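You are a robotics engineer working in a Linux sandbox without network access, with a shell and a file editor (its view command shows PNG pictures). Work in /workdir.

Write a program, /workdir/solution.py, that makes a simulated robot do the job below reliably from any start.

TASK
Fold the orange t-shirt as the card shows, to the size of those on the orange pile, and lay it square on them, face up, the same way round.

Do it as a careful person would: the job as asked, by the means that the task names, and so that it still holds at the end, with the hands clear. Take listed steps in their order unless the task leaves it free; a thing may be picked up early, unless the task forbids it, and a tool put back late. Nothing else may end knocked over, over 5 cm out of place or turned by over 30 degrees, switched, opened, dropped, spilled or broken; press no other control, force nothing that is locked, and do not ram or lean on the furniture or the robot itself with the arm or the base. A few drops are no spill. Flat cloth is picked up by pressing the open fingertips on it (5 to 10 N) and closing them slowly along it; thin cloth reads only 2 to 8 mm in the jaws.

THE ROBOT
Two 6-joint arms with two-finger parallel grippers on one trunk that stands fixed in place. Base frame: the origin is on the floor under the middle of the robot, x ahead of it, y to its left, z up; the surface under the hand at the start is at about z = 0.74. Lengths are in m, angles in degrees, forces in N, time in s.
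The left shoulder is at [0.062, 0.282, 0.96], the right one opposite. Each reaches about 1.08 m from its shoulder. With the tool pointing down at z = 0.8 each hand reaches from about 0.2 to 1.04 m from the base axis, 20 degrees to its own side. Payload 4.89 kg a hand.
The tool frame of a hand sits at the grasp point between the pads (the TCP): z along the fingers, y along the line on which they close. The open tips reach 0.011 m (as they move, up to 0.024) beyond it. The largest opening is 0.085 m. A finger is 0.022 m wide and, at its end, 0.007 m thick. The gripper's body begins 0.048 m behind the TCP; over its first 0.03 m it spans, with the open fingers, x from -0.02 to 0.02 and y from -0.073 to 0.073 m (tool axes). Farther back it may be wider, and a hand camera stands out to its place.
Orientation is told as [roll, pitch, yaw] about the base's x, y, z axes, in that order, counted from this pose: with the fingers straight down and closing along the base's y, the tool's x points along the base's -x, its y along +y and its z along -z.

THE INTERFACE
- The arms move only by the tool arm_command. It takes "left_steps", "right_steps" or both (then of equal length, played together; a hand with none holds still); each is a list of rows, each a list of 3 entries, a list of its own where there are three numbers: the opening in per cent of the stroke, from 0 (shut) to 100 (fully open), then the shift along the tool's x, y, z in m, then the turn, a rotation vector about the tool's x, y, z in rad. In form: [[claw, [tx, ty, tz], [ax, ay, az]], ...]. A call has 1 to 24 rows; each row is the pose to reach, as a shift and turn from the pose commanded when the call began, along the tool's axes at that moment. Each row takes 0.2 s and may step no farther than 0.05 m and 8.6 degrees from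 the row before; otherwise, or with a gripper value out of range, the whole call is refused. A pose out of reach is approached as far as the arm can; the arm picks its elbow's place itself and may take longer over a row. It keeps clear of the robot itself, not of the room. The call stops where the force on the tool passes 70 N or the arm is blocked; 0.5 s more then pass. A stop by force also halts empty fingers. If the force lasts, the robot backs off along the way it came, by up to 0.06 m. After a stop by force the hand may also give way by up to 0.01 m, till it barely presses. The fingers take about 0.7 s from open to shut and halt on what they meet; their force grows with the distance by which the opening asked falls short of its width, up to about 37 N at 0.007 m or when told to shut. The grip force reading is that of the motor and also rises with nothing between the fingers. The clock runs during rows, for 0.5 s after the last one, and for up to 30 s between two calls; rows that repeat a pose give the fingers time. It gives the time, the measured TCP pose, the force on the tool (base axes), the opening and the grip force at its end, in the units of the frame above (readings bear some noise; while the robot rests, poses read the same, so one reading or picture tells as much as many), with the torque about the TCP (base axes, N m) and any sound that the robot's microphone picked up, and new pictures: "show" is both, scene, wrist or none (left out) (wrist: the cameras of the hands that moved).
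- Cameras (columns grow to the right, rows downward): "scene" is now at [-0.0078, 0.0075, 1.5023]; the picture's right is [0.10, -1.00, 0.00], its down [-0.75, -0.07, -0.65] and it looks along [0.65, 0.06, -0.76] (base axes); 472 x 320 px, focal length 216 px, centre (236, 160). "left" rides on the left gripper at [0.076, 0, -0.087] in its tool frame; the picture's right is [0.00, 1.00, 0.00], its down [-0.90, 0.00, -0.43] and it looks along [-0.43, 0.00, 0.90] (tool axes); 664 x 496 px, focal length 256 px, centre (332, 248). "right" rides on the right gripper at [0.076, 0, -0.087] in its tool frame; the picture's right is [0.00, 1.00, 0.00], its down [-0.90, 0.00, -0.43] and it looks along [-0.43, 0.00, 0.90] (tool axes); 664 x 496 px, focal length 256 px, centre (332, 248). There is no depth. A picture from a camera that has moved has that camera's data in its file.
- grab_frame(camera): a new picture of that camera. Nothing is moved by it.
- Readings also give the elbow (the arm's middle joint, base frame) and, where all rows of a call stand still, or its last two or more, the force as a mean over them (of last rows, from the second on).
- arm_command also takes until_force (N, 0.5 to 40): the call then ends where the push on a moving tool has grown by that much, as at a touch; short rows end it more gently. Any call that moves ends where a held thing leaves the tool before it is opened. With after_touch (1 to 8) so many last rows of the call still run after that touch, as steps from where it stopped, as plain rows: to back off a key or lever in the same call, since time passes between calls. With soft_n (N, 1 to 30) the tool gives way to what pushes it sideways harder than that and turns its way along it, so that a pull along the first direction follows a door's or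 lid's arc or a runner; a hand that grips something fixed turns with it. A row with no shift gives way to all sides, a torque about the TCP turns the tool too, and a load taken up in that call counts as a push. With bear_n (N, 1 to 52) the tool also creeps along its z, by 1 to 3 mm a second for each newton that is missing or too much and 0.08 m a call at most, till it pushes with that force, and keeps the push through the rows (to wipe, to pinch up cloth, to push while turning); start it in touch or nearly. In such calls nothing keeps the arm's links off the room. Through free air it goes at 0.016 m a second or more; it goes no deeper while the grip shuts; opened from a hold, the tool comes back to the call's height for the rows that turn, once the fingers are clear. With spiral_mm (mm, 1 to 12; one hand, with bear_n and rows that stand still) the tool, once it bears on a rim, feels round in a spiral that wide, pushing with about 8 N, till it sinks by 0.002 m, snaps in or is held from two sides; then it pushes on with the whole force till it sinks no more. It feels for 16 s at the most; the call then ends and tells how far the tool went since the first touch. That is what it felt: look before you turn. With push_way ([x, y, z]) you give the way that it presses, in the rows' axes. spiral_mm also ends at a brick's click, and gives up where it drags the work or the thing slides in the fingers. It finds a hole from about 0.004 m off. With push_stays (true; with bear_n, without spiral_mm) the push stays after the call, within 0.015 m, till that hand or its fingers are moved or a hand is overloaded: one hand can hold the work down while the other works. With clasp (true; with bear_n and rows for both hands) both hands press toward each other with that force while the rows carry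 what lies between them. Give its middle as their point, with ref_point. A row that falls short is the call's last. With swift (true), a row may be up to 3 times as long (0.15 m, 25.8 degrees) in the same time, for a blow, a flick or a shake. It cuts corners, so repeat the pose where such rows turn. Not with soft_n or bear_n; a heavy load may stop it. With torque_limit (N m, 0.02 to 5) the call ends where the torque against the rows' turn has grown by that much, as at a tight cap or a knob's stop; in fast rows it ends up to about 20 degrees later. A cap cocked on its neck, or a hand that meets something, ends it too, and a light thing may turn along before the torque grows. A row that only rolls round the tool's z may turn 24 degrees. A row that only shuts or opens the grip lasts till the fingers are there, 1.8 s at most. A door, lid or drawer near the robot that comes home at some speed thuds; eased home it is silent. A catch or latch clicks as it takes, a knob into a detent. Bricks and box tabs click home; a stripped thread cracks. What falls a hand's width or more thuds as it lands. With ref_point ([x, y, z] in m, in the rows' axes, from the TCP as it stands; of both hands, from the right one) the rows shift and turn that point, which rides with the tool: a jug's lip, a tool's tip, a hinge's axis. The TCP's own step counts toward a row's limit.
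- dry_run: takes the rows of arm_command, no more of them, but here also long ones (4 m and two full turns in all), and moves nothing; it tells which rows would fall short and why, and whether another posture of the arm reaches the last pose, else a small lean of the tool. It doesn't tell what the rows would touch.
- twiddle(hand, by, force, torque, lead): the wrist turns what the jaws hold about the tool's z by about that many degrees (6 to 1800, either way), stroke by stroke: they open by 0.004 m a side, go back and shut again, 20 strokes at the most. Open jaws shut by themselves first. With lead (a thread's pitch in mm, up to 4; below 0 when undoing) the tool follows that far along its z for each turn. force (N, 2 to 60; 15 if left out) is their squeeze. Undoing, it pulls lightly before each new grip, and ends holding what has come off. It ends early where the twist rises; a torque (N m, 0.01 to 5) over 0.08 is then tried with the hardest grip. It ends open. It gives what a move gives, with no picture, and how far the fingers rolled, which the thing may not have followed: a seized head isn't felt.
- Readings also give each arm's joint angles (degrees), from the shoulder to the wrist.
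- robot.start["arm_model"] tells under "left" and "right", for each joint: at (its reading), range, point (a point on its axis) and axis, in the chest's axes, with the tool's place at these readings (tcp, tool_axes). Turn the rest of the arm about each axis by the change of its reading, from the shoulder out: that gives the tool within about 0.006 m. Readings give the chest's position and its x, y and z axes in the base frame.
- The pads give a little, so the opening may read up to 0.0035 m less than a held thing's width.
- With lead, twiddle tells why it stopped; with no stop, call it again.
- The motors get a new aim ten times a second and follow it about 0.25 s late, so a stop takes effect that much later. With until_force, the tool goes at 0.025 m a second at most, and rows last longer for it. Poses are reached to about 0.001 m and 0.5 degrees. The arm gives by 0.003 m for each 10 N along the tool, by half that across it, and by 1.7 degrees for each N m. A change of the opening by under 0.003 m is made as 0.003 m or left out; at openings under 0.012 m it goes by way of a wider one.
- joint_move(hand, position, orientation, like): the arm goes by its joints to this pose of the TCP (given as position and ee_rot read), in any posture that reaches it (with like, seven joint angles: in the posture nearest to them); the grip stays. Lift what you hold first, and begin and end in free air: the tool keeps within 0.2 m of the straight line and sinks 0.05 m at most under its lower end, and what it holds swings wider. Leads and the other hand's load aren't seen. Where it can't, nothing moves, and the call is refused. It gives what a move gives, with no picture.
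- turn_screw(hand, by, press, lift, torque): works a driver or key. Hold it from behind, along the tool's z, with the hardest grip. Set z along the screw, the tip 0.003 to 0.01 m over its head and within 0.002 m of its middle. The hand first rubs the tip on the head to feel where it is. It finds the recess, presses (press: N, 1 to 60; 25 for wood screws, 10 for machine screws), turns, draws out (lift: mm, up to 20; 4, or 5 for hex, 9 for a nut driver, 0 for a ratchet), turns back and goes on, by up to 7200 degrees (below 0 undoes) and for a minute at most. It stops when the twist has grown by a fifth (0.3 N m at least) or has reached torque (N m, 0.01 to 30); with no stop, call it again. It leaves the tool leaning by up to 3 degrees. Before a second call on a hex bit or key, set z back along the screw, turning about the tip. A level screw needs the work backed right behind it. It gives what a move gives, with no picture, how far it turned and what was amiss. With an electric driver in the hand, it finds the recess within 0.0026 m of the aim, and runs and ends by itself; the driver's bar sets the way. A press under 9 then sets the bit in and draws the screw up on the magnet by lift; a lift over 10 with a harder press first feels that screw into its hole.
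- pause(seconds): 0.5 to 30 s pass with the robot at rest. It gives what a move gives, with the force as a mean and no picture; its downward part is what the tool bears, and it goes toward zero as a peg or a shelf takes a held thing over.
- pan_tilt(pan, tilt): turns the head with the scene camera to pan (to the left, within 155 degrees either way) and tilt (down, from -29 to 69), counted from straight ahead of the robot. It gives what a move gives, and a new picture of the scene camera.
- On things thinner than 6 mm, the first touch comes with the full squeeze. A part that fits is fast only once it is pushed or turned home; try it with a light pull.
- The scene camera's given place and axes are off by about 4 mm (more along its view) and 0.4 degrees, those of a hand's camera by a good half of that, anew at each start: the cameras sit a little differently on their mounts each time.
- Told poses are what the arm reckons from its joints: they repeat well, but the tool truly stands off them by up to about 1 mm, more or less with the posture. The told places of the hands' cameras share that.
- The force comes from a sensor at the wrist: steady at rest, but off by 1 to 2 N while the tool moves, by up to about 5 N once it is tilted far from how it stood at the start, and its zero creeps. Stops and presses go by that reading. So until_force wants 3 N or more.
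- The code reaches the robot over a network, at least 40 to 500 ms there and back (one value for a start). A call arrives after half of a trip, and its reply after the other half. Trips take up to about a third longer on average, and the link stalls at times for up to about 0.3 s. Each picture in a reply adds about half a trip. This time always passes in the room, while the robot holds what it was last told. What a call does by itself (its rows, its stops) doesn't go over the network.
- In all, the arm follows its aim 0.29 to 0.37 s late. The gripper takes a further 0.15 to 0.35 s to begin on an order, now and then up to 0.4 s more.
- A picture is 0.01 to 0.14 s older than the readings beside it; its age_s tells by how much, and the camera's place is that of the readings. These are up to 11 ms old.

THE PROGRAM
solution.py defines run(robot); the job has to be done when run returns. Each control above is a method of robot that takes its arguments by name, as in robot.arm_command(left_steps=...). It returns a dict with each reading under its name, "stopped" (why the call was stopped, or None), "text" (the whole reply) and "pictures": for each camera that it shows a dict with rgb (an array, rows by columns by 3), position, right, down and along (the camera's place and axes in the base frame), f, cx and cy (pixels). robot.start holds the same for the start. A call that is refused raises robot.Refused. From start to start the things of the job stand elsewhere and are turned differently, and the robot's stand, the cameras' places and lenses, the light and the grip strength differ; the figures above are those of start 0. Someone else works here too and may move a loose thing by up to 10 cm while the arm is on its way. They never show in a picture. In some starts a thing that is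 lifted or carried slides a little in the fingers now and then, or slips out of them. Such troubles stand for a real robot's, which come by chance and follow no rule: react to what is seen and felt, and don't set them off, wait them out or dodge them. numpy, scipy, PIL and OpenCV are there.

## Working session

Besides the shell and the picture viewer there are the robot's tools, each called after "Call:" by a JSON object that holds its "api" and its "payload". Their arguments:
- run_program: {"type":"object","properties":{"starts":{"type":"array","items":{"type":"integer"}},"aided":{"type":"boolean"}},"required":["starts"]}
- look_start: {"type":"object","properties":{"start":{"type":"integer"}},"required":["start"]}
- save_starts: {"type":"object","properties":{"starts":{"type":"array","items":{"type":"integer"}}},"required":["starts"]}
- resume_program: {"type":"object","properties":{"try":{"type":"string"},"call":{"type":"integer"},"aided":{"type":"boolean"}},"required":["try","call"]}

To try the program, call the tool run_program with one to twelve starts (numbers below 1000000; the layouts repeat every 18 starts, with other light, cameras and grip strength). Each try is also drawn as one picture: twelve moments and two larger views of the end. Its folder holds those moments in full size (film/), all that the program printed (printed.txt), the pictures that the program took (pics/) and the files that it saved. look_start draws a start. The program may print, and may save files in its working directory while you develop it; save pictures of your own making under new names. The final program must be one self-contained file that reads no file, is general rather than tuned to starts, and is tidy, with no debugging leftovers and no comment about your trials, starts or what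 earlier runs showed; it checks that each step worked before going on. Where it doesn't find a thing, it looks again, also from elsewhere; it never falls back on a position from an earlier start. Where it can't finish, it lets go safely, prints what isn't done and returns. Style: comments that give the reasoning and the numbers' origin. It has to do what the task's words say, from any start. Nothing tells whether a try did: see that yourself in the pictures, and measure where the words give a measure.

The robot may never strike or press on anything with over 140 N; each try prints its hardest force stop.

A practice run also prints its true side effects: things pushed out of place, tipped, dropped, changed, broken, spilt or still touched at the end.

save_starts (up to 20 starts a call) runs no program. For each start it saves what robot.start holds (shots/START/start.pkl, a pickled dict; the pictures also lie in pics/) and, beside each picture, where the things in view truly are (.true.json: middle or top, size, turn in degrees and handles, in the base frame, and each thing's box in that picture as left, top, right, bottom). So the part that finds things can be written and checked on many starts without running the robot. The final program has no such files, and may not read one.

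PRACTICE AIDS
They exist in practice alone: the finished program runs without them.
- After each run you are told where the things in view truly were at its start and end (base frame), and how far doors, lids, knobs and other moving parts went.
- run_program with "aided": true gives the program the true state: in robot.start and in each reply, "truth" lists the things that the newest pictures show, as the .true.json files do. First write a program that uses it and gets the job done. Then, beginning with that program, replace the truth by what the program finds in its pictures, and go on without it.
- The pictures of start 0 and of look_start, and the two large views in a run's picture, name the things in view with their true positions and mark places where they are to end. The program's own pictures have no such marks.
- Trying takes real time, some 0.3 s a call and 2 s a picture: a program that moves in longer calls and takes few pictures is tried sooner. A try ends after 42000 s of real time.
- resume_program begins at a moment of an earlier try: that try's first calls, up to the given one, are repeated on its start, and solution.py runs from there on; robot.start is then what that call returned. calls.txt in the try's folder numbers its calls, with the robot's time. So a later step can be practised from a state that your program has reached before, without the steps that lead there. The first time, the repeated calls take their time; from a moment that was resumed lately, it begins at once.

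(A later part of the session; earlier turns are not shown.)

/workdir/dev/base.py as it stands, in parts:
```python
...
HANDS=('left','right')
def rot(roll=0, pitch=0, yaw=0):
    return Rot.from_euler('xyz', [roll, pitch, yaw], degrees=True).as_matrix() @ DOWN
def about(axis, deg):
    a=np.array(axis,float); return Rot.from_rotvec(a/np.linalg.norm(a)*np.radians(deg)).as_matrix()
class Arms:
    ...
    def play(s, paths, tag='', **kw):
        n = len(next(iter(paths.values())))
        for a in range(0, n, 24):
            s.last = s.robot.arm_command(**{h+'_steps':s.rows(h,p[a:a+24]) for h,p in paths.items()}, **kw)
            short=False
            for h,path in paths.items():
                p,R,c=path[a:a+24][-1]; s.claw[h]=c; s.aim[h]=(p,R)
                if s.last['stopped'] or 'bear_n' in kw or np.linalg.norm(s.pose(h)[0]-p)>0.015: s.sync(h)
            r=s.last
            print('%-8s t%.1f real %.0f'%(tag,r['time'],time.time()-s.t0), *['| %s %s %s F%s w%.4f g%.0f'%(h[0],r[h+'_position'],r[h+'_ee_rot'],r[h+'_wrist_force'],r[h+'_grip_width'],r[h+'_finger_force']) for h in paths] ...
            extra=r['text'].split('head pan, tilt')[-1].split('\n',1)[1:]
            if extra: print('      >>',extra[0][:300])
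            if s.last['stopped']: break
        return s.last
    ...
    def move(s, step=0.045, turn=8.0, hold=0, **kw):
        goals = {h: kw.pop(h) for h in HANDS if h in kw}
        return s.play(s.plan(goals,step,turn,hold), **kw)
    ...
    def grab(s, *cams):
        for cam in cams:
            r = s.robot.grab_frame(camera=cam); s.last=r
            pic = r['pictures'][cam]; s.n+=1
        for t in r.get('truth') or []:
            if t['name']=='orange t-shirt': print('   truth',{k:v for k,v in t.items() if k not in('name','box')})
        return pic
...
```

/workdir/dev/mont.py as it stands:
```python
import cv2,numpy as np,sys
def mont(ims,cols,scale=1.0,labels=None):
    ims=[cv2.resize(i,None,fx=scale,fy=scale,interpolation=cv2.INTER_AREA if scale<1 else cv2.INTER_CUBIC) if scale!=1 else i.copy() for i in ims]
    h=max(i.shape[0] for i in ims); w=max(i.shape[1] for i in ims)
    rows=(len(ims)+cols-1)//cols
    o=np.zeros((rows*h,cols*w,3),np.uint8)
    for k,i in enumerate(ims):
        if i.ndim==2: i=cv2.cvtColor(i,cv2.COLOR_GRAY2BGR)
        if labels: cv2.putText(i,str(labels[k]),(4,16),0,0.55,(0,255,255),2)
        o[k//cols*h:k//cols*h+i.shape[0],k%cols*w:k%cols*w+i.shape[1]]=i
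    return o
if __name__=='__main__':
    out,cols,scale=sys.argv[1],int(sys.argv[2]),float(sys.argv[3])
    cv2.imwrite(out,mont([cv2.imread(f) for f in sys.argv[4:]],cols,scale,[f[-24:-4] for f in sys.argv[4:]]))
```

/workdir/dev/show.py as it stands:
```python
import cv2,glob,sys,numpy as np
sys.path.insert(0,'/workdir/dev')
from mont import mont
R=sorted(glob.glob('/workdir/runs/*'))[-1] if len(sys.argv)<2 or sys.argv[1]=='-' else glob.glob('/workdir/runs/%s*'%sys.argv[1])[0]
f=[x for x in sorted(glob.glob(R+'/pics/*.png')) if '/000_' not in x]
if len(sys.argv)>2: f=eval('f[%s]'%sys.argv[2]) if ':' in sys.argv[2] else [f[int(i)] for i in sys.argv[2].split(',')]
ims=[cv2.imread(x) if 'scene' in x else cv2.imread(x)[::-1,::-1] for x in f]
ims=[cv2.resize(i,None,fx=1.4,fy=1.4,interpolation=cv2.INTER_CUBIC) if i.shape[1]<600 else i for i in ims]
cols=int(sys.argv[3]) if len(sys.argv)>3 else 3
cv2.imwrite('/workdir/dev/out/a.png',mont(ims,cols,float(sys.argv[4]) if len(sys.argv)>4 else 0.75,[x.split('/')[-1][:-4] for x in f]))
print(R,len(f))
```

View /workdir/dev/out/a.png

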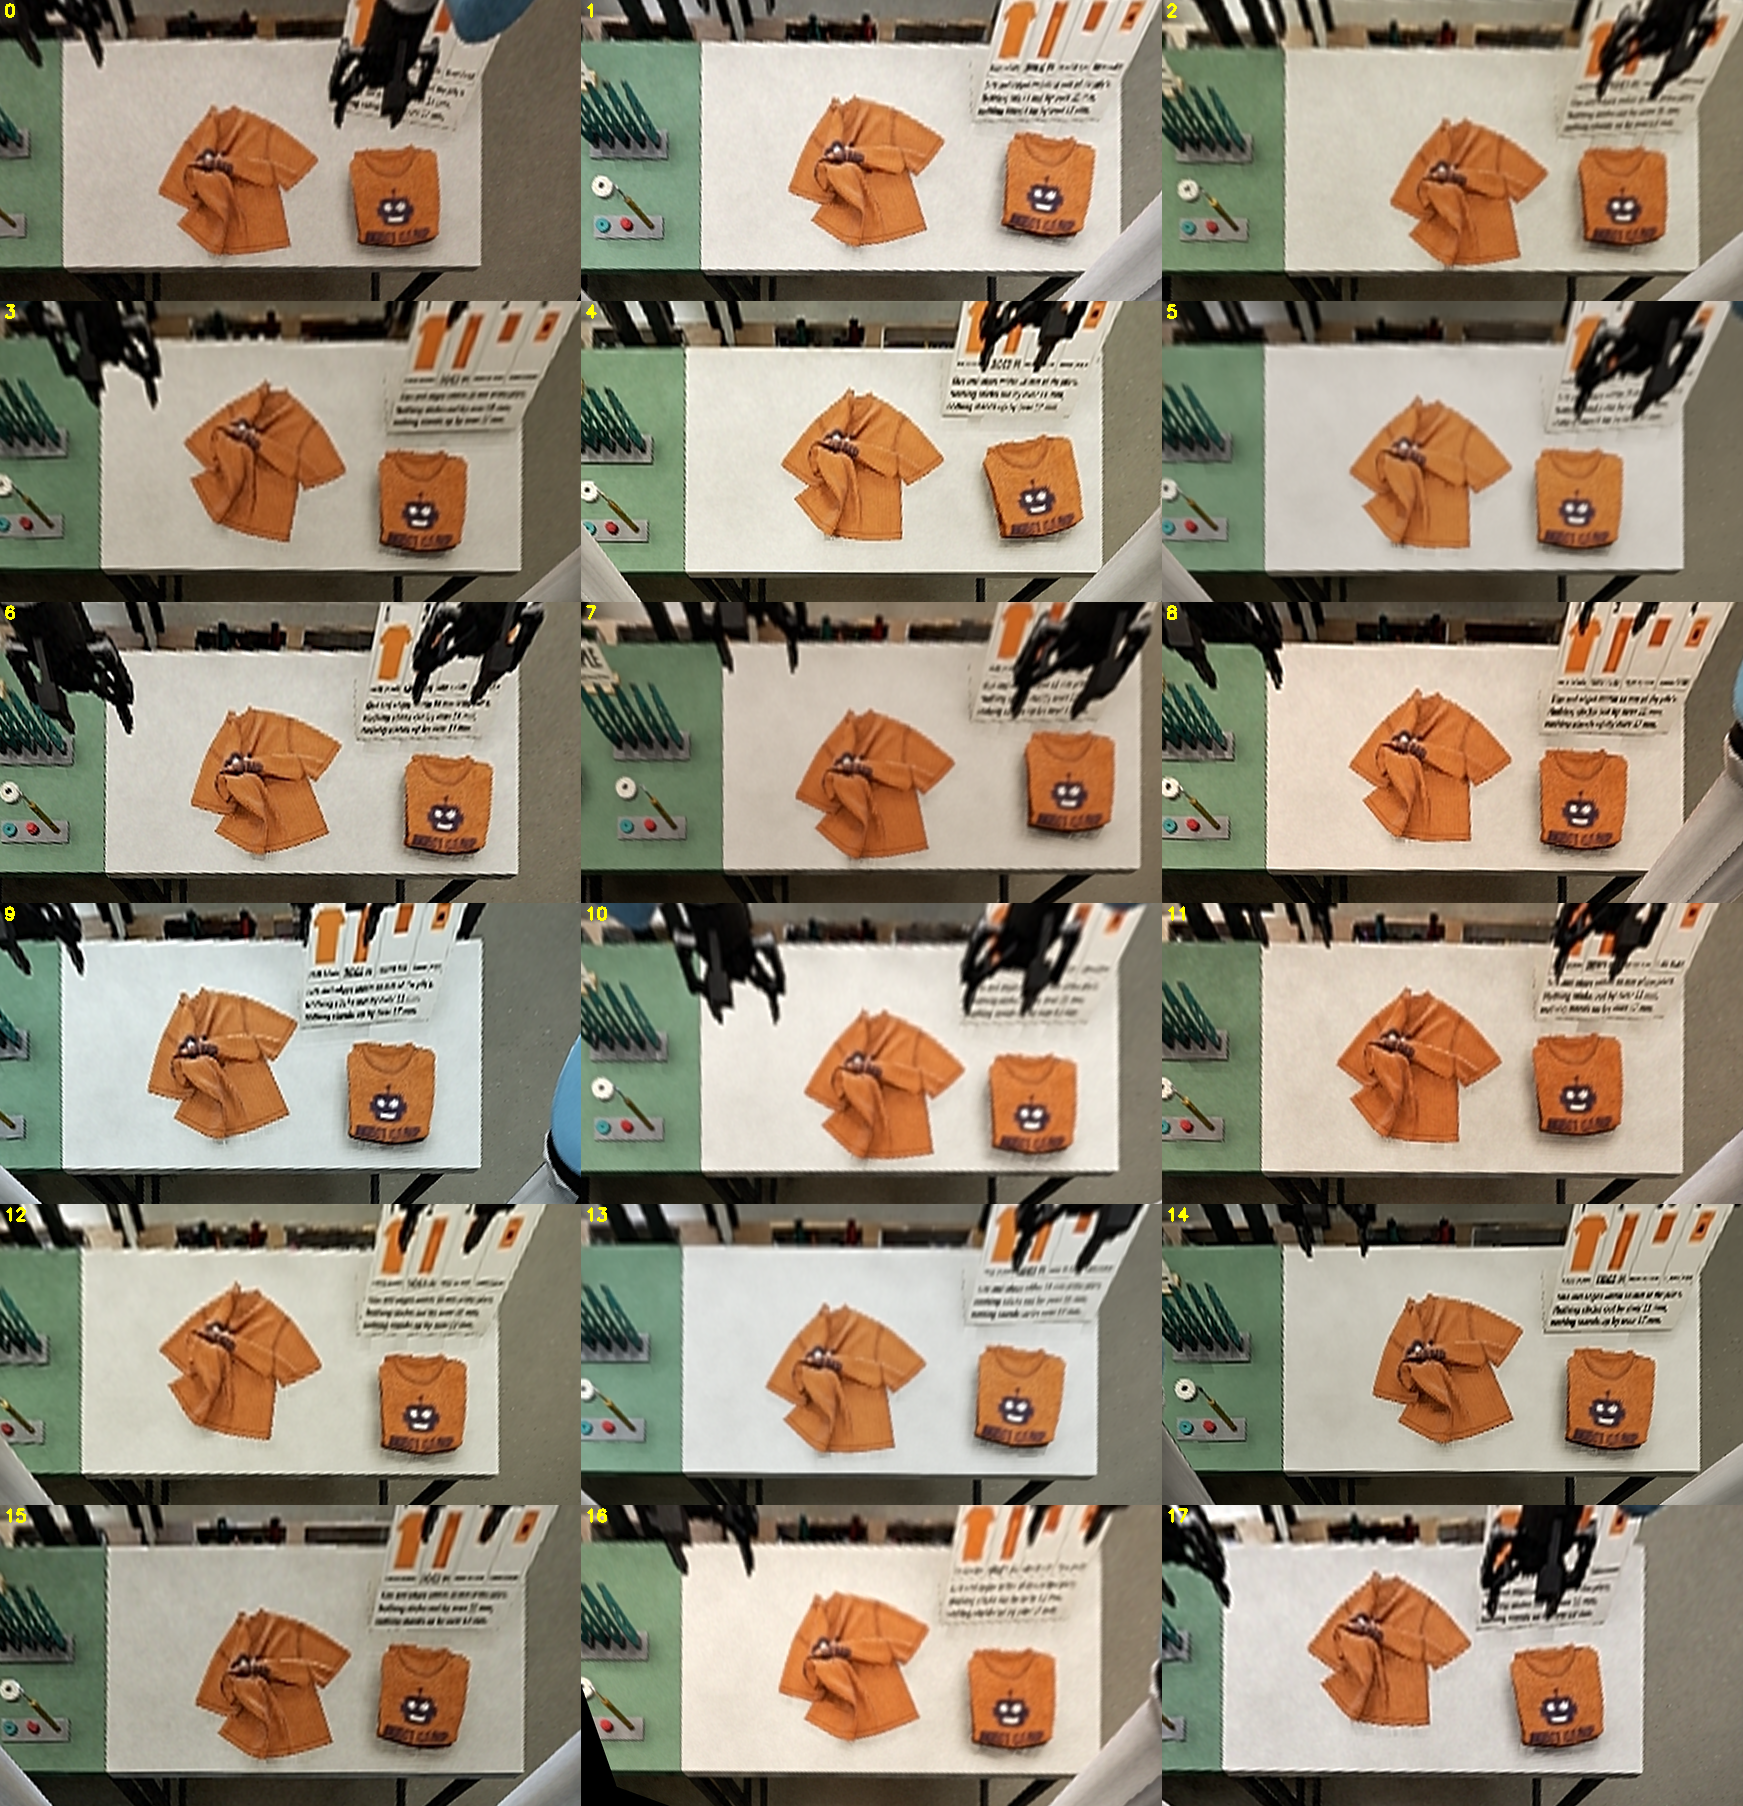

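```bash
cd /workdir; cat >> dev/base.py <<'E'
TABLE=0.7405
def tip(p,R,lift=0.0):
    """TCP pose that has the finger tips' middle over p, their lowest corner lift over the table"""
    t=np.array([p[0],p[1],TABLE+lift+0.011*abs(R[2,0])+0.007*abs(R[2,1])])
    return t-0.024*R[:,2]
def pinch(A,hands,force=7,steps=(0,)):
    R=A.aim[hands[0]][1]
    return A.play({h:[(*A.aim[h],A.claw[h]*k) for k in (1,)+tuple(steps)] for h in hands}, bear_n=force, tag='pinch')
def top(A,y=0.13):
    A.move(left=[(A.aim['left'][0]+(0,0,0.06),),((0.76,y,1.12),rot(0,12,0),100)],right=[(A.aim['right'][0]+(0,0,0.06),),((0.55,-0.3,1.0),rot(0,0,0),100)],hold=1,tag='top')
    A.grab('left')
E
cat > dev/p6.py <<'E'
def run(robot):
    A = Arms(robot)
    s=-1
    a=np.array([0.476,0.137]); b=np.array([0.94,0.162]); u=(b-a)/np.linalg.norm(b-a); v=np.array([-u[1],u[0]])
    G={'right':np.array([0.609,-0.106]),'left':np.array([0.915,0.004])}
    R={'right':rot(0,-30,0),'left':rot(0,-35,0)}
    A.move(**{h:[(tip(G[h],R[h],0.08),R[h],28),(tip(G[h],R[h],0.005),)] for h in HANDS},tag='to')
    pinch(A,HANDS)
    A.grab('left','right')
    P={h:[] for h in HANDS}
    for h in HANDS:
        y0=s*((G[h]-a)@v); y1=2*0.105-y0; x=(G[h]-a)@u; r=(y0-y1)/2
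        for t in np.linspace(0,1,15)[1:]:
            y=0.105+r*np.cos(np.pi*t); z=r*0.8*np.sin(np.pi*t)+0.012*t
            Rt=about((*u,0),s*35*t)@R[h]
            P[h].append((tip(a+x*u+s*y*v,Rt,z),Rt,0))
    A.play({h:P[h][:7] for h in HANDS},tag='fold1')
    A.grab('left','right','scene')
    A.play({h:P[h][7:] for h in HANDS},tag='fold2')
    A.grab('left','right','scene')
    A.move(left=(None,None,30),right=(None,None,30),tag='open')
    A.grab('left','right')
    top(A)
E
cat dev/base.py dev/p6.py > solution.py; cat runs/008_start0/calls.txt | tail -3
```

```text
30 34.2 s grab_frame
31 37.4 s arm_command
32 37.5 s grab_frame
```

Call:
{"api": "resume_program", "payload": {"try": "008_start0", "call": 32, "aided": true}}

```text
start 0: the program ran to its end; ended at 53 s after 18 calls; force stops 0; side effects: none; picture: runs/010_start0/film.png
truly, at the start (base frame, m): orange t-shirt middle [0.636, 0.08, 0.751], its own corners (two of the hem, then the upper outer ends) [[0.534, 0.212, 0.742], [0.478, -0.074, 0.742], [0.702, -0.138, 0.741], [0.622, 0.257, 0.741]], the middle of its top edge [0.808, 0.122, 0.742], 54% lying open; folded orange t-shirt middle [0.584, -0.321, 0.771], turned -86.0 degrees; folded orange t-shirt middle [0.597, -0.325, 0.75], turned -88.0 degrees; folding card middle [0.87, -0.339, 0.842], turned -100.0 degrees; lantern stem middle [0.53, 0.616, 0.808], turned -90.0 degrees; teal lantern rib middle [0.732, 0.598, 0.81], turned -180.0 degrees
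truly, at the end (base frame, m): orange t-shirt middle [0.698, 0.148, 0.745], its own corners (two of the hem, then the upper outer ends) [[0.933, 0.336, 0.742], [0.933, 0.066, 0.765], [0.607, -0.124, 0.742], [0.605, 0.387, 0.75]], the middle of its top edge [0.494, 0.134, 0.744], 88% lying open; folded orange t-shirt middle [0.584, -0.321, 0.771], turned -86.0 degrees; folding card middle [0.87, -0.339, 0.842], turned -100.0 degrees; folded orange t-shirt middle [0.597, -0.325, 0.75], turned -88.0 degrees
0.0047, 0.7689] [0.1, -35.1, -0.2] F[-1.5, -1.0, 6.8] w0.0020 g36 | r [0.6011, -0.106, 0.7683] [0.0, -30.5, 0.3] F[-1.4, -2.6, 8.1] w0.0000 g30
   truth {'centre': [0.697, 0.144, 0.744], 'corners': [[0.933, 0.335, 0.742], [0.573, 0.373, 0.741], [0.581, -0.115, 0.742], [0.947, -0.004, 0.743]], 'top_z': 0.769, 'own_corners': [[0.933, 0.335, 0.742], [0.937, -0.009, 0.742], [0.598, -0.127, 0.744], [0.605, 0.387, 0.75]], 'lies_open': 0.92, 'neck': [0.494, 0.134, 0.743]}
fold1    t46.5 real 40 | l [0.8968, 0.0606, 0.8132] [-21.3, -33.8, 12.2] F[-2.1, -0.1, 1.8] w0.0020 g37 | r [0.5897, 0.044, 0.8878] [-20.5, -29.2, 9.9] F[-0.5, -2.0, -0.9] w0.0000 g30
   truth {'centre': [0.697, 0.146, 0.745], 'corners': [[0.933, 0.335, 0.742], [0.573, 0.373, 0.741], [0.579, -0.114, 0.743], [0.936, 0.029, 0.773]], 'top_z': 0.797, 'own_corners': [[0.933, 0.335, 0.742], [0.939, 0.038, 0.78], [0.596, -0.128, 0.742], [0.605, 0.387, 0.75]], 'lies_open': 0.88, 'neck': [0.494, 0.134, 0.743]}
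fold2    t48.8 real 57 | l [0.8963, 0.0837, 0.8099] [-27.1, -33.1, 15.5] F[-2.1, 0.0, 2.1] w0.0020 g37 | r [0.5876, 0.0826, 0.8846] [-23.4, -28.7, 11.4] F[-0.2, -3.0, -0.5] w0.0000 g30
   truth {'centre': [0.698, 0.148, 0.746], 'corners': [[0.933, 0.336, 0.742], [0.573, 0.373, 0.741], [0.588, -0.111, 0.743], [0.937, 0.035, 0.75]], 'top_z': 0.793, 'own_corners': [[0.933, 0.336, 0.742], [0.939, 0.057, 0.779], [0.607, -0.124, 0.742], [0.605, 0.387, 0.75]], 'lies_open': 0.87, 'neck': [0.494, 0.134, 0.744]}
open     t51.5 real 70 | l [0.8966, 0.0848, 0.8111] [-27.1, -33.1, 15.5] F[-1.9, 0.3, 2.3] w0.0260 g0 | r [0.5876, 0.0826, 0.8846] [-23.4, -28.7, 11.4] F[-0.4, -3.0, -0.2] w0.0260 g0
   truth {'centre': [0.698, 0.148, 0.745], 'corners': [[0.933, 0.336, 0.742], [0.573, 0.373, 0.741], [0.588, -0.111, 0.743], [0.937, 0.033, 0.747]], 'top_z': 0.772, 'own_corners': [[0.933, 0.336, 0.742], [0.933, 0.066, 0.765], [0.607, -0.124, 0.742], [0.605, 0.387, 0.75]], 'lies_open': 0.88, 'neck': [0.494, 0.134, 0.744]}
top      t52.6 real 72 | l [0.8964, 0.0849, 0.8409] [-27.1, -33.1, 15.5] F[-1.8, -0.3, 2.1] w0.0256 g0 | r [0.5878, 0.0826, 0.8922] [-23.4, -28.7, 11.4] F[-0.7, -2.5, -0.5] w0.0260 g0
   truth {'centre': [0.698, 0.148, 0.745], 'corners': [[0.933, 0.336, 0.742], [0.573, 0.373, 0.741], [0.588, -0.111, 0.743], [0.937, 0.033, 0.747]], 'top_z': 0.772, 'own_corners': [[0.933, 0.336, 0.742], [0.933, 0.066, 0.765], [0.607, -0.124, 0.742], [0.605, 0.387, 0.75]], 'lies_open': 0.88, 'neck': [0.494, 0.134, 0.744]}
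```

```bash
cd /workdir; python3 dev/show.py - 1: 3 0.9
```

```text
/workdir/runs/010_start0 11
```

View /workdir/dev/out/a.png

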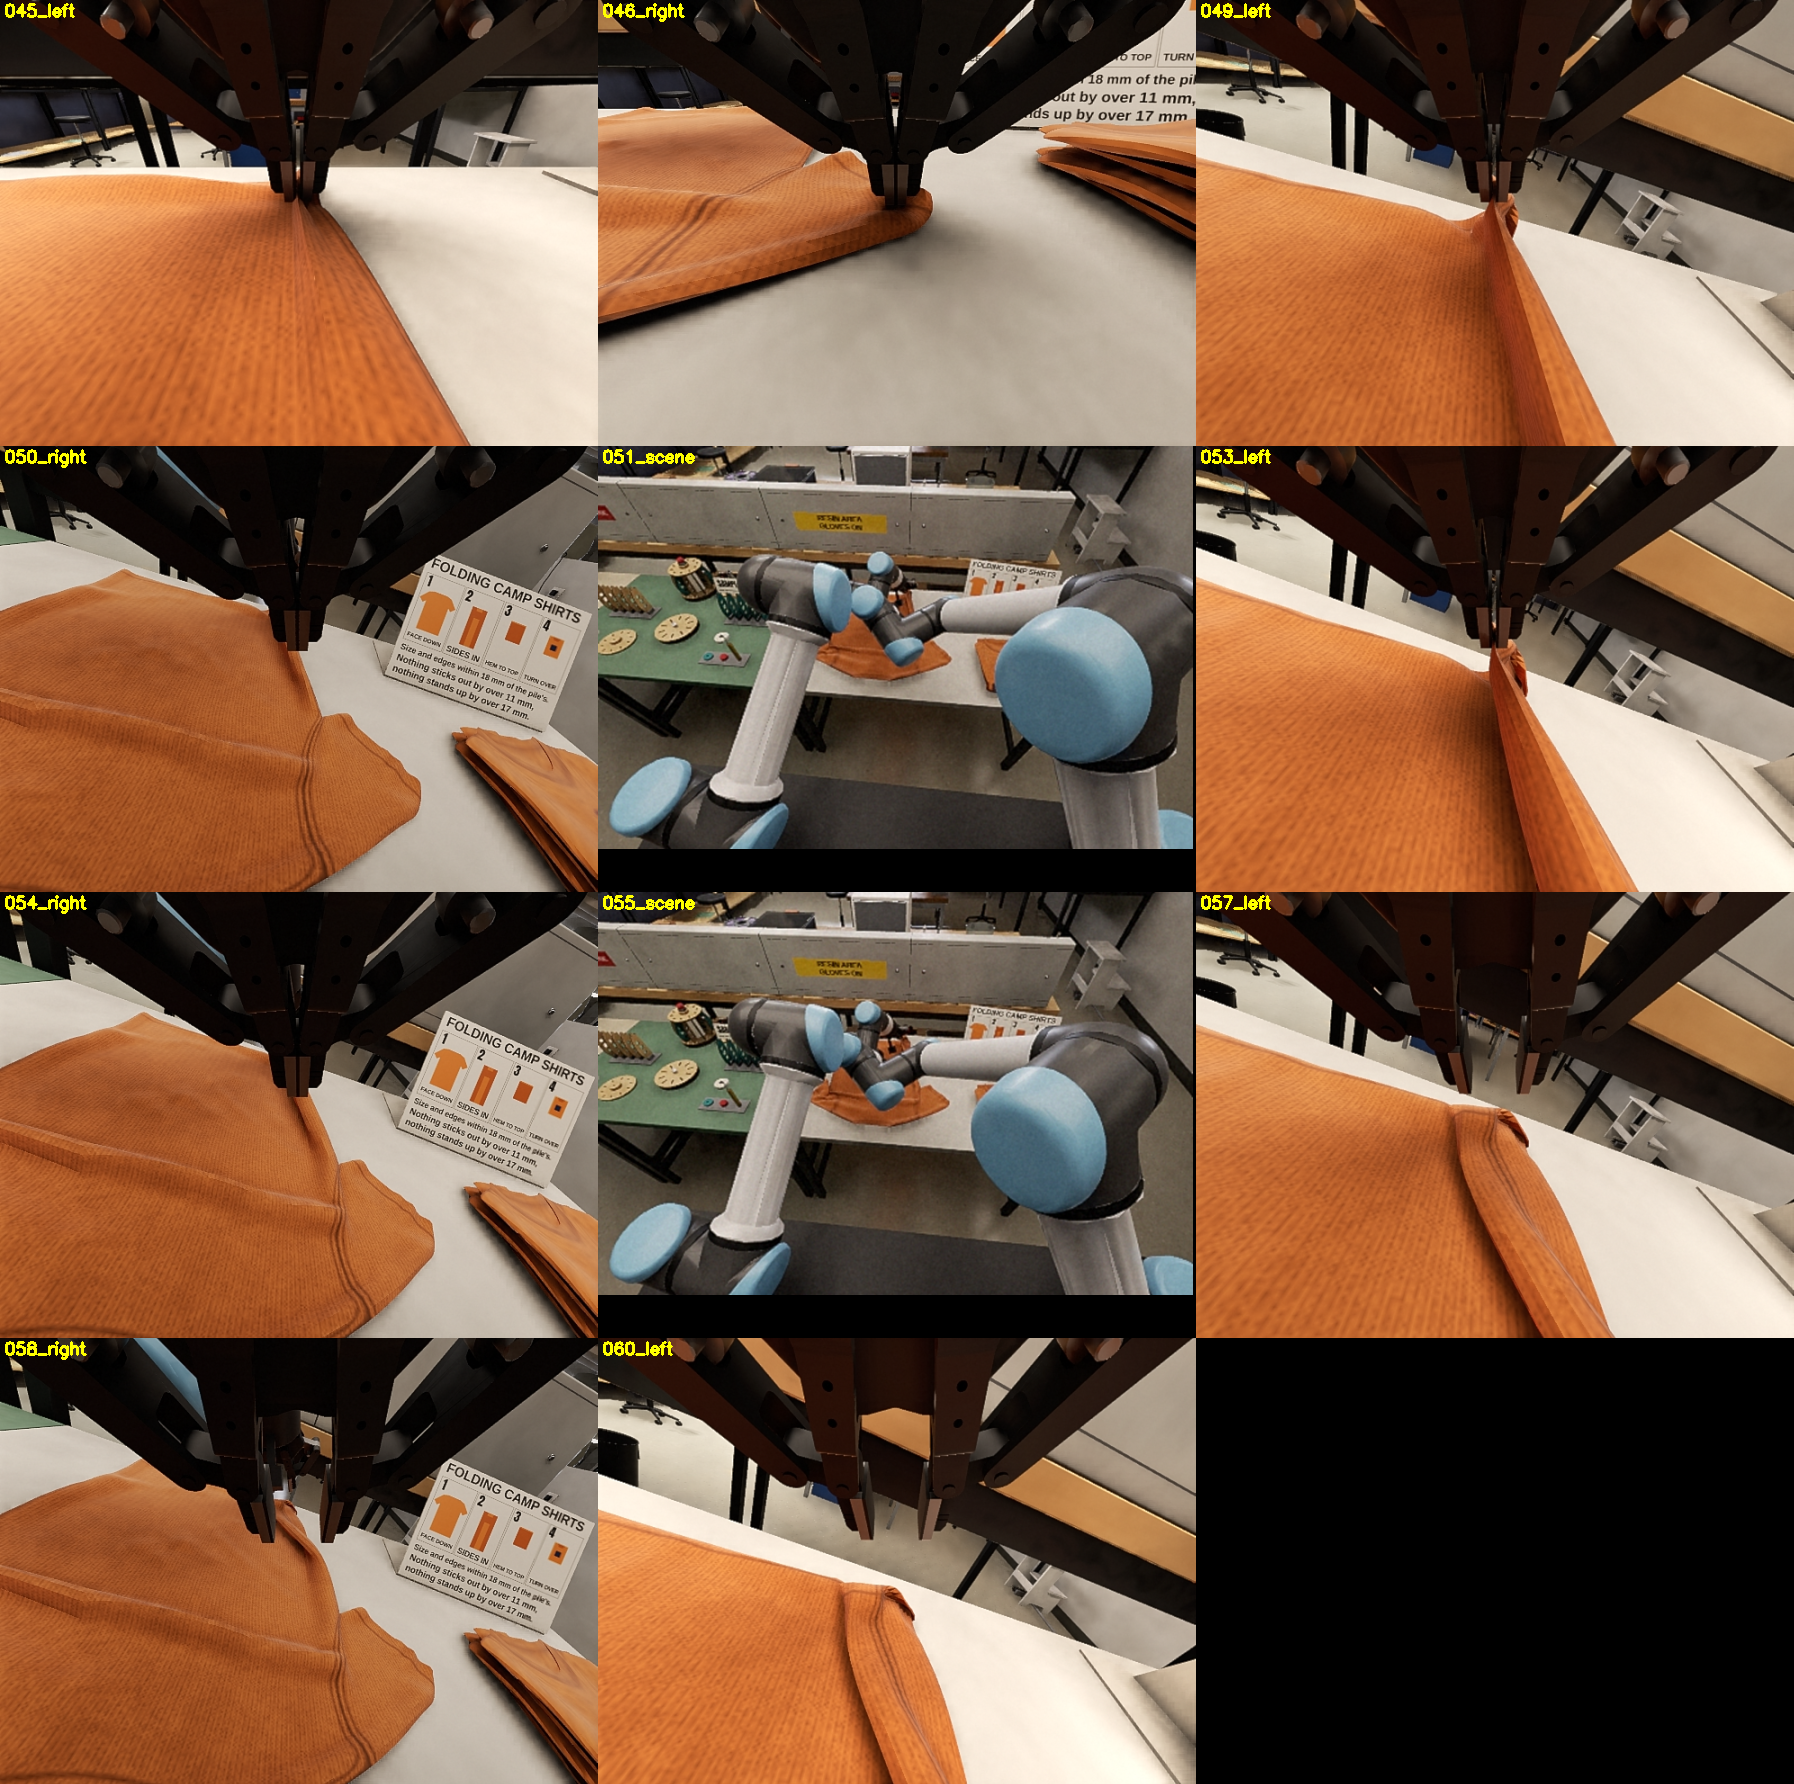

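```bash
cd /workdir; R=$(ls -d runs/* | tail -1); grep -v truth $R/printed.txt | cut -c1-330; python3 - <<'E'
import cv2,numpy as np
a=cv2.imread('/workdir/runs/010_start0/pics/045_left.png')[::-1,::-1][130:330,230:430]
b=cv2.imread('/workdir/runs/010_start0/pics/046_right.png')[::-1,::-1][130:330,230:430]
cv2.imwrite('/workdir/dev/out/a.png',(255*(cv2.resize(np.hstack([a,b]),None,fx=4,fy=4,interpolation=cv2.INTER_CUBIC)/255)**0.6).astype('u1'))
E
```

```text
to       t41.4 real 5 | l [0.9012, 0.0043, 0.7721] [0.2, -35.0, -0.3] F[-1.7, 0.2, 1.5] w0.0239 g0 | r [0.5977, -0.1064, 0.772] [-0.1, -30.2, 0.3] F[0.3, -1.5, -1.1] w0.0237 g0
pinch    t44.2 real 22 | l [0.9049, 0.0047, 0.7689] [0.1, -35.1, -0.2] F[-1.5, -1.0, 6.8] w0.0020 g36 | r [0.6011, -0.106, 0.7683] [0.0, -30.5, 0.3] F[-1.4, -2.6, 8.1] w0.0000 g30
fold1    t46.5 real 40 | l [0.8968, 0.0606, 0.8132] [-21.3, -33.8, 12.2] F[-2.1, -0.1, 1.8] w0.0020 g37 | r [0.5897, 0.044, 0.8878] [-20.5, -29.2, 9.9] F[-0.5, -2.0, -0.9] w0.0000 g30
fold2    t48.8 real 57 | l [0.8963, 0.0837, 0.8099] [-27.1, -33.1, 15.5] F[-2.1, 0.0, 2.1] w0.0020 g37 | r [0.5876, 0.0826, 0.8846] [-23.4, -28.7, 11.4] F[-0.2, -3.0, -0.5] w0.0000 g30
open     t51.5 real 70 | l [0.8966, 0.0848, 0.8111] [-27.1, -33.1, 15.5] F[-1.9, 0.3, 2.3] w0.0260 g0 | r [0.5876, 0.0826, 0.8846] [-23.4, -28.7, 11.4] F[-0.4, -3.0, -0.2] w0.0260 g0
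top      t52.6 real 72 | l [0.8964, 0.0849, 0.8409] [-27.1, -33.1, 15.5] F[-1.8, -0.3, 2.1] w0.0256 g0 | r [0.5878, 0.0826, 0.8922] [-23.4, -28.7, 11.4] F[-0.7, -2.5, -0.5] w0.0260 g0
```

View /workdir/dev/out/a.png

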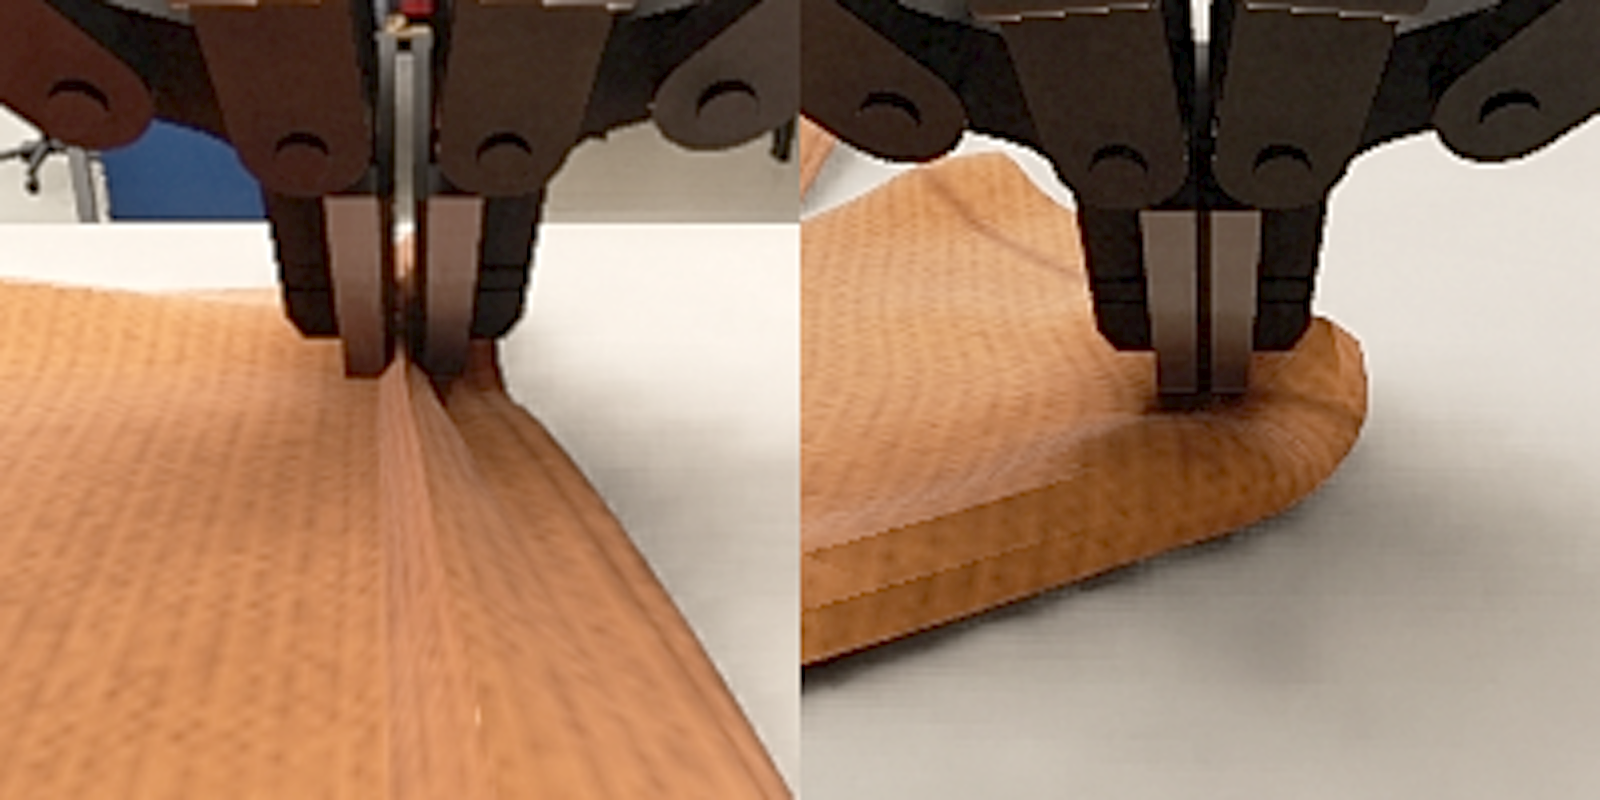

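```bash
cd /workdir/dev; cat >> kin.py <<'E'
E
cat > caps.py <<'E'
import numpy as np
from base import rot,about,tip
def caps(hand,p,R):
    s=1 if hand=='left' else -1
    B=np.array([0.06,0.42*s,0.96]); z=R[:,2]; p=np.array(p,float)
    w=p-0.2423*z; d=w-B
    r=np.hypot(d[0],d[1]); a=np.arctan2(d[1],d[0])+s*np.arcsin(0.134/r)
    f=np.array([np.cos(a),np.sin(a),0]); l=np.array([-np.sin(a),np.cos(a),0]); inn=-s*l
    ax5=np.cross(z,l); n=np.linalg.norm(ax5); ax5/=n
    w4=w-0.1*ax5; e=w4-B
    u,v=e@f,e[2]; D=np.hypot(u,v); Z=np.array([0,0,1.])
    c=(0.425**2+D*D-0.392**2)/(2*0.425*D); t=np.arctan2(v,u)+np.arccos(np.clip(c,-1,1))
    el=B+0.425*(np.cos(t)*f+np.sin(t)*Z); w3=B+u*f+v*Z
    C={'upper':(B+0.138*inn,el+0.138*inn,0.052),'elbow':(el+0.027*inn,el+0.147*inn,0.058),'fore':(el+0.007*inn,w3+0.007*inn,0.04),
       'w1':(w3-0.013*inn,w4,0.042),'w2':(w4-0.01*ax5,w+0.01*ax5,0.042),'w3':(w-0.02*z,p-0.085*z,0.042),
       'jaw':(p-0.05*z-0.035*R[:,1],p-0.05*z+0.035*R[:,1],0.025),'fing':(p-0.05*z,p+0.012*z,0.018),'cam':(p-0.10*z,p-0.10*z+0.075*R[:,0],0.025)}
    return C,D,np.degrees(np.arcsin(min(1,n)))
T=np.linspace(0,1,14)[:,None]
def gap(CA,CB):
    best=(9,None)
    for ka,(a0,a1,ra) in CA.items():
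        P=a0+(a1-a0)*T
        for kb,(b0,b1,rb) in CB.items():
            d=b1-b0; t=np.clip((P-b0)@d/(d@d),0,1)
            g=np.linalg.norm(P-b0-t[:,None]*d,axis=1).min()-ra-rb
            if g<best[0]: best=(g,ka+'-'+kb)
    return best
def low(C):
    return min((min(a[2],b[2])-r-0.74,k) for k,(a,b,r) in C.items() if k!='fing')
if __name__=='__main__':
    L=caps('left',[0.8963,0.0837,0.8099],rot(-27.1,-33.1,15.5)); R=caps('right',[0.5876,0.0826,0.8846],rot(-23.4,-28.7,11.4))
    print(gap(L[0],R[0]),L[1:],R[1:])
    L=caps('left',[0.8964, 0.0849, 0.8409],rot(-27.1,-33.1,15.5)); R=caps('right',[0.5878, 0.0826, 0.8922],rot(-23.4,-28.7,11.4))
    print(gap(L[0],R[0]),L[1:],R[1:])
    for phi in (0,10,20,28):
      u=np.array([np.cos(np.radians(phi)),np.sin(np.radians(phi))]); v=np.array([-u[1],u[0]])
      for edge in (0.295,0.495):
        a=np.array([0.47,min(edge-0.03-0.475*u[1]-0.177*v[1],edge-0.02-0.14*u[1]-0.27*v[1])])
        if edge>0.4: a[1]=-0.19+0.05-(0.14*u[1]-0.27*v[1])
        for s in (-1,1):
          out=[]
          for pn,pf,rn,rf in ((0,0,0,0),(-15,-20,0,0),(-15,-20,30,30),(-25,-25,0,0)):
            g=[];Ds=[]
            for t in np.linspace(0,1,9):
                Cs={}
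                for h,x,y0,p,roll in (('right',0.15,0.24,pn,rn),('left',0.445,0.155,pf,rf)):
                    r=y0-0.105; y=0.105+r*np.cos(np.pi*t); z=0.8*r*np.sin(np.pi*t)
                    R=about((0,0,1),phi)@about((1,0,0),s*roll*t)@rot(0,p,0)
                    Cs[h]=caps(h,tip(a+x*u+s*y*v,R,z),R)
                g.append(gap(Cs['left'][0],Cs['right'][0])); Ds.append(max(Cs['left'][1],Cs['right'][1]))
            out.append('%.3f %-11s D%.2f'%(*min(g),max(Ds)))
          print(phi,'a_y %.2f'%a[1],'%2d'%s,' | '.join(out))
E
python3 caps.py
```

```text
(np.float64(0.022378832430305064), 'elbow-w3') (np.float64(0.6535226453481244), np.float64(78.50907845129188)) (np.float64(0.6007890894872454), np.float64(55.11386700225522))
(np.float64(0.03707948461117431), 'elbow-w3') (np.float64(0.6522801176325194), np.float64(78.44792743720076)) (np.float64(0.6022215498210883), np.float64(55.1160813806949))
0 a_y 0.00 -1 0.064 fore-w2     D0.92 | 0.062 w2-w3       D0.85 | 0.030 fore-w3     D0.85 | 0.058 w2-w3       D0.83
0 a_y 0.00  1 0.006 fore-w2     D0.82 | 0.012 fore-w2     D0.74 | 0.017 fore-w2     D0.80 | 0.027 fore-w2     D0.72
0 a_y 0.13 -1 0.025 fore-w2     D0.86 | 0.036 fore-w2     D0.78 | 0.000 fore-w3     D0.78 | 0.049 fore-w2     D0.76
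0 a_y 0.13  1 -0.028 fore-w3     D0.86 | -0.021 fore-w2     D0.82 | -0.017 fore-w2     D0.82 | -0.001 fore-w2     D0.80
10 a_y -0.02 -1 0.092 elbow-w2    D0.91 | 0.069 w2-w3       D0.84 | 0.069 w2-w3       D0.84 | 0.066 w2-w3       D0.83
10 a_y -0.02  1 0.049 fore-w2     D0.78 | 0.054 fore-w2     D0.71 | 0.058 fore-w2     D0.78 | 0.054 w2-w3       D0.69
10 a_y 0.10 -1 0.049 elbow-w2    D0.85 | 0.062 w2-w3       D0.78 | 0.042 fore-w3     D0.78 | 0.058 w2-w3       D0.77
10 a_y 0.10  1 0.014 fore-w3     D0.83 | 0.019 fore-w2     D0.78 | 0.024 fore-w2     D0.78 | 0.041 fore-w2     D0.76
20 a_y -0.06 -1 0.111 elbow-w2    D0.89 | 0.080 w2-w3       D0.84 | 0.081 w2-w3       D0.84 | 0.078 w2-w3       D0.83
20 a_y -0.06  1 0.098 elbow-w2    D0.75 | 0.066 w2-w3       D0.68 | 0.067 w2-w3       D0.77 | 0.062 w2-w3       D0.67
20 a_y 0.07 -1 0.081 elbow-w2    D0.84 | 0.070 w2-w3       D0.77 | 0.069 w2-w3       D0.77 | 0.067 w2-w3       D0.76
20 a_y 0.07  1 0.060 fore-w3     D0.79 | 0.057 w2-w3       D0.73 | 0.059 w2-w3       D0.73 | 0.054 w2-w3       D0.71
28 a_y -0.11 -1 0.122 w2-w2       D0.88 | 0.092 w2-w3       D0.83 | 0.092 w2-w3       D0.83 | 0.090 w2-w3       D0.83
28 a_y -0.11  1 0.110 w2-w2       D0.72 | 0.077 w2-w3       D0.66 | 0.079 w2-w3       D0.76 | 0.074 w2-w3       D0.65
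28 a_y 0.03 -1 0.112 w2-w2       D0.82 | 0.078 w2-w3       D0.77 | 0.078 w2-w3       D0.77 | 0.076 w2-w3       D0.75
28 a_y 0.03  1 0.098 fore-w2     D0.74 | 0.063 w2-w3       D0.69 | 0.065 w2-w3       D0.70 | 0.060 w2-w3       D0.65
```

```bash
cd /workdir; cat > dev/p7.py <<'E'
def run(robot):
    A = Arms(robot)
    T=[(0.70,35,(0,),7,0),(0.735,45,(0,),7,0),(0.77,35,(0.7,0.4,0),7,0),(0.805,45,(0,),10,0),(0.84,45,(0,),7,18),(0.87,35,(0,),5,18),(0.72,45,(0.75,0.5,0.25,0),7,18),(0.79,55,(0,),7,0)]
    for x,op,steps,F,tilt in T:
        print('---',x,op,steps,F,tilt)
        G={'left':np.array([x,0.331-0.018]),'right':np.array([x,-0.03+(x-0.66)*0.055+0.008+op*0.000426])}
        R={'left':rot(0,-tilt,90),'right':rot(0,-tilt,0)}
        A.move(**{h:[(A.aim[h][0]+(0,0,0.02),),(tip(G[h],R[h],0.03),R[h],op),(tip(G[h],R[h],0.005),)] for h in HANDS},tag='to')
        pinch(A,HANDS,F,steps)
        A.grab('left','right')
        A.move(left=(None,None,op),right=(None,None,op),tag='open')
    top(A)
E
sed -i "s/            if t\['name'\]=='orange t-shirt': print('   truth',{k:v for k,v in t.items() if k not in('name','box')})/            if t['name']=='orange t-shirt' and len(cams)==1: print('   truth',{k:v for k,v in t.items() if k not in('name','box','corners')})/" dev/base.py
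sed -i "s/            if extra: print('      >>',extra\[0\]\[:300\])/            extra=[l for l in r['text'].split('\\\\n') if 'short' in l or 'stopped' in l or 'sound' in l or 'heard' in l]\n            if extra: print('      >>',extra)/" dev/base.py
cat dev/base.py dev/p7.py > solution.py; grep -n extra dev/base.py
```

```text
37:            extra=r['text'].split('head pan, tilt')[-1].split('\n',1)[1:]
38:            extra=[l for l in r['text'].split('\n') if 'short' in l or 'stopped' in l or 'sound' in l or 'heard' in l]
39:            if extra: print('      >>',extra)
```

Call:
{"api": "resume_program", "payload": {"try": "008_start0", "call": 32, "aided": true}}

```text
start 0: the program ran to its end; ended at 116 s after 43 calls; force stops 0; side effects: none; picture: runs/011_start0/film.png
truly, at the start (base frame, m): orange t-shirt middle [0.636, 0.08, 0.751], its own corners (two of the hem, then the upper outer ends) [[0.534, 0.212, 0.742], [0.478, -0.074, 0.742], [0.702, -0.138, 0.741], [0.622, 0.257, 0.741]], the middle of its top edge [0.808, 0.122, 0.742], 54% lying open; folded orange t-shirt middle [0.584, -0.321, 0.771], turned -86.0 degrees; folded orange t-shirt middle [0.597, -0.325, 0.75], turned -88.0 degrees; folding card middle [0.87, -0.339, 0.842], turned -100.0 degrees; lantern stem middle [0.53, 0.616, 0.808], turned -90.0 degrees; teal lantern rib middle [0.732, 0.598, 0.81], turned -180.0 degrees
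truly, at the end (base frame, m): orange t-shirt middle [0.705, 0.143, 0.744], its own corners (two of the hem, then the upper outer ends) [[0.917, 0.335, 0.742], [0.929, -0.018, 0.741], [0.601, -0.126, 0.743], [0.601, 0.394, 0.751]], the middle of its top edge [0.5, 0.137, 0.742], 90% lying open; folded orange t-shirt middle [0.584, -0.321, 0.771], turned -86.0 degrees; folded orange t-shirt middle [0.597, -0.325, 0.75], turned -88.0 degrees; folding card middle [0.87, -0.339, 0.842], turned -100.0 degrees
0062, 0.7695] [-0.4, -17.5, 0.1] F[0.0, -0.2, 0.5] w0.0388 g0
pinch    t79.4 real 345 | l [0.8397, 0.3069, 0.7687] [0.2, -18.0, 89.9] F[1.5, -0.4, 6.8] w0.0041 g13 | r [0.8344, 0.0075, 0.7686] [0.0, -17.8, 0.0] F[-1.0, 1.7, 7.0] w0.0032 g37
open     t81.9 real 424 | l [0.8396, 0.3064, 0.7695] [0.2, -18.0, 89.9] F[0.7, -0.6, 0.1] w0.0388 g0 | r [0.8342, 0.0079, 0.7689] [0.1, -17.8, -0.1] F[-0.4, -0.8, -0.2] w0.0379 g0
--- 0.87 35 (0,) 5 18
to       t83.9 real 453 | l [0.8698, 0.3056, 0.769] [0.1, -18.0, 89.9] F[0.6, 0.1, 0.5] w0.0300 g0 | r [0.8616, 0.0032, 0.7686] [-0.2, -17.9, 0.0] F[-0.3, -0.8, -0.2] w0.0300 g0
pinch    t89.9 real 594 | l [0.8701, 0.3067, 0.7688] [0.0, -17.9, 89.9] F[-1.5, -0.4, 4.6] w0.0036 g9 | r [0.8631, 0.0035, 0.7685] [-0.2, -17.8, 0.1] F[-1.3, 1.0, 4.3] w0.0043 g10
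open     t92.0 real 641 | l [0.8701, 0.3064, 0.7686] [0.0, -17.9, 89.8] F[0.2, -1.1, -0.7] w0.0295 g0 | r [0.863, 0.0037, 0.7682] [-0.3, -17.7, 0.1] F[-0.5, -1.2, 0.4] w0.0304 g0
--- 0.72 45 (0.75, 0.5, 0.25, 0) 7 18
to       t94.8 real 682 | l [0.72, 0.3059, 0.7701] [0.4, -18.3, 89.6] F[0.2, -0.1, 0.2] w0.0388 g0 | r [0.7119, 0.0009, 0.7689] [-0.5, -18.2, 0.0] F[-0.3, -0.8, -0.5] w0.0364 g0
pinch    t98.6 real 769 | l [0.7199, 0.3065, 0.7686] [0.0, -18.1, 89.8] F[-0.1, -0.6, 5.3] w0.0028 g37 | r [0.7138, 0.0013, 0.7684] [-0.2, -18.4, 0.0] F[0.0, 0.1, 6.2] w0.0032 g36
open     t101.2 real 834 | l [0.7198, 0.3061, 0.7693] [0.2, -18.1, 89.7] F[0.8, -0.8, -1.2] w0.0379 g0 | r [0.7138, 0.0016, 0.7693] [-0.2, -18.4, 0.0] F[-0.9, -1.4, -0.5] w0.0379 g0
--- 0.79 55 (0,) 7 0
to       t102.9 real 845 | l [0.7894, 0.3134, 0.7676] [0.1, -0.1, 90.2] F[0.1, 0.0, 0.3] w0.0468 g0 | r [0.7892, 0.0081, 0.7668] [0.0, 0.3, 0.0] F[0.1, 0.0, 0.3] w0.0472 g0
pinch    t108.8 real 927 | l [0.7898, 0.3131, 0.7667] [-0.2, 0.0, 90.1] F[0.5, -0.5, 7.8] w0.0056 g3 | r [0.7896, 0.0085, 0.7667] [0.1, -0.1, 0.1] F[-1.0, 1.4, 6.6] w0.0043 g13
open     t112.1 real 970 | l [0.7896, 0.3127, 0.7669] [-0.2, 0.1, 90.1] F[-0.1, -0.6, 0.1] w0.0472 g0 | r [0.7893, 0.0089, 0.7668] [0.2, -0.1, 0.1] F[-0.6, -0.1, -0.3] w0.0472 g0
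top      t116.1 real 981 | l [0.7624, 0.1303, 1.1191] [-0.1, 12.4, 0.1] F[-0.4, 0.4, 0.3] w0.0853 g0 | r [0.5489, -0.2984, 1.0] [-0.3, 0.2, -0.1] F[-0.1, 0.0, 0.5] w0.0853 g0
   truth {'centre': [0.705, 0.143, 0.744], 'top_z': 0.761, 'own_corners': [[0.917, 0.335, 0.742], [0.929, -0.018, 0.741], [0.601, -0.126, 0.743], [0.601, 0.394, 0.751]], 'lies_open': 0.9, 'neck': [0.5, 0.137, 0.742]}
```

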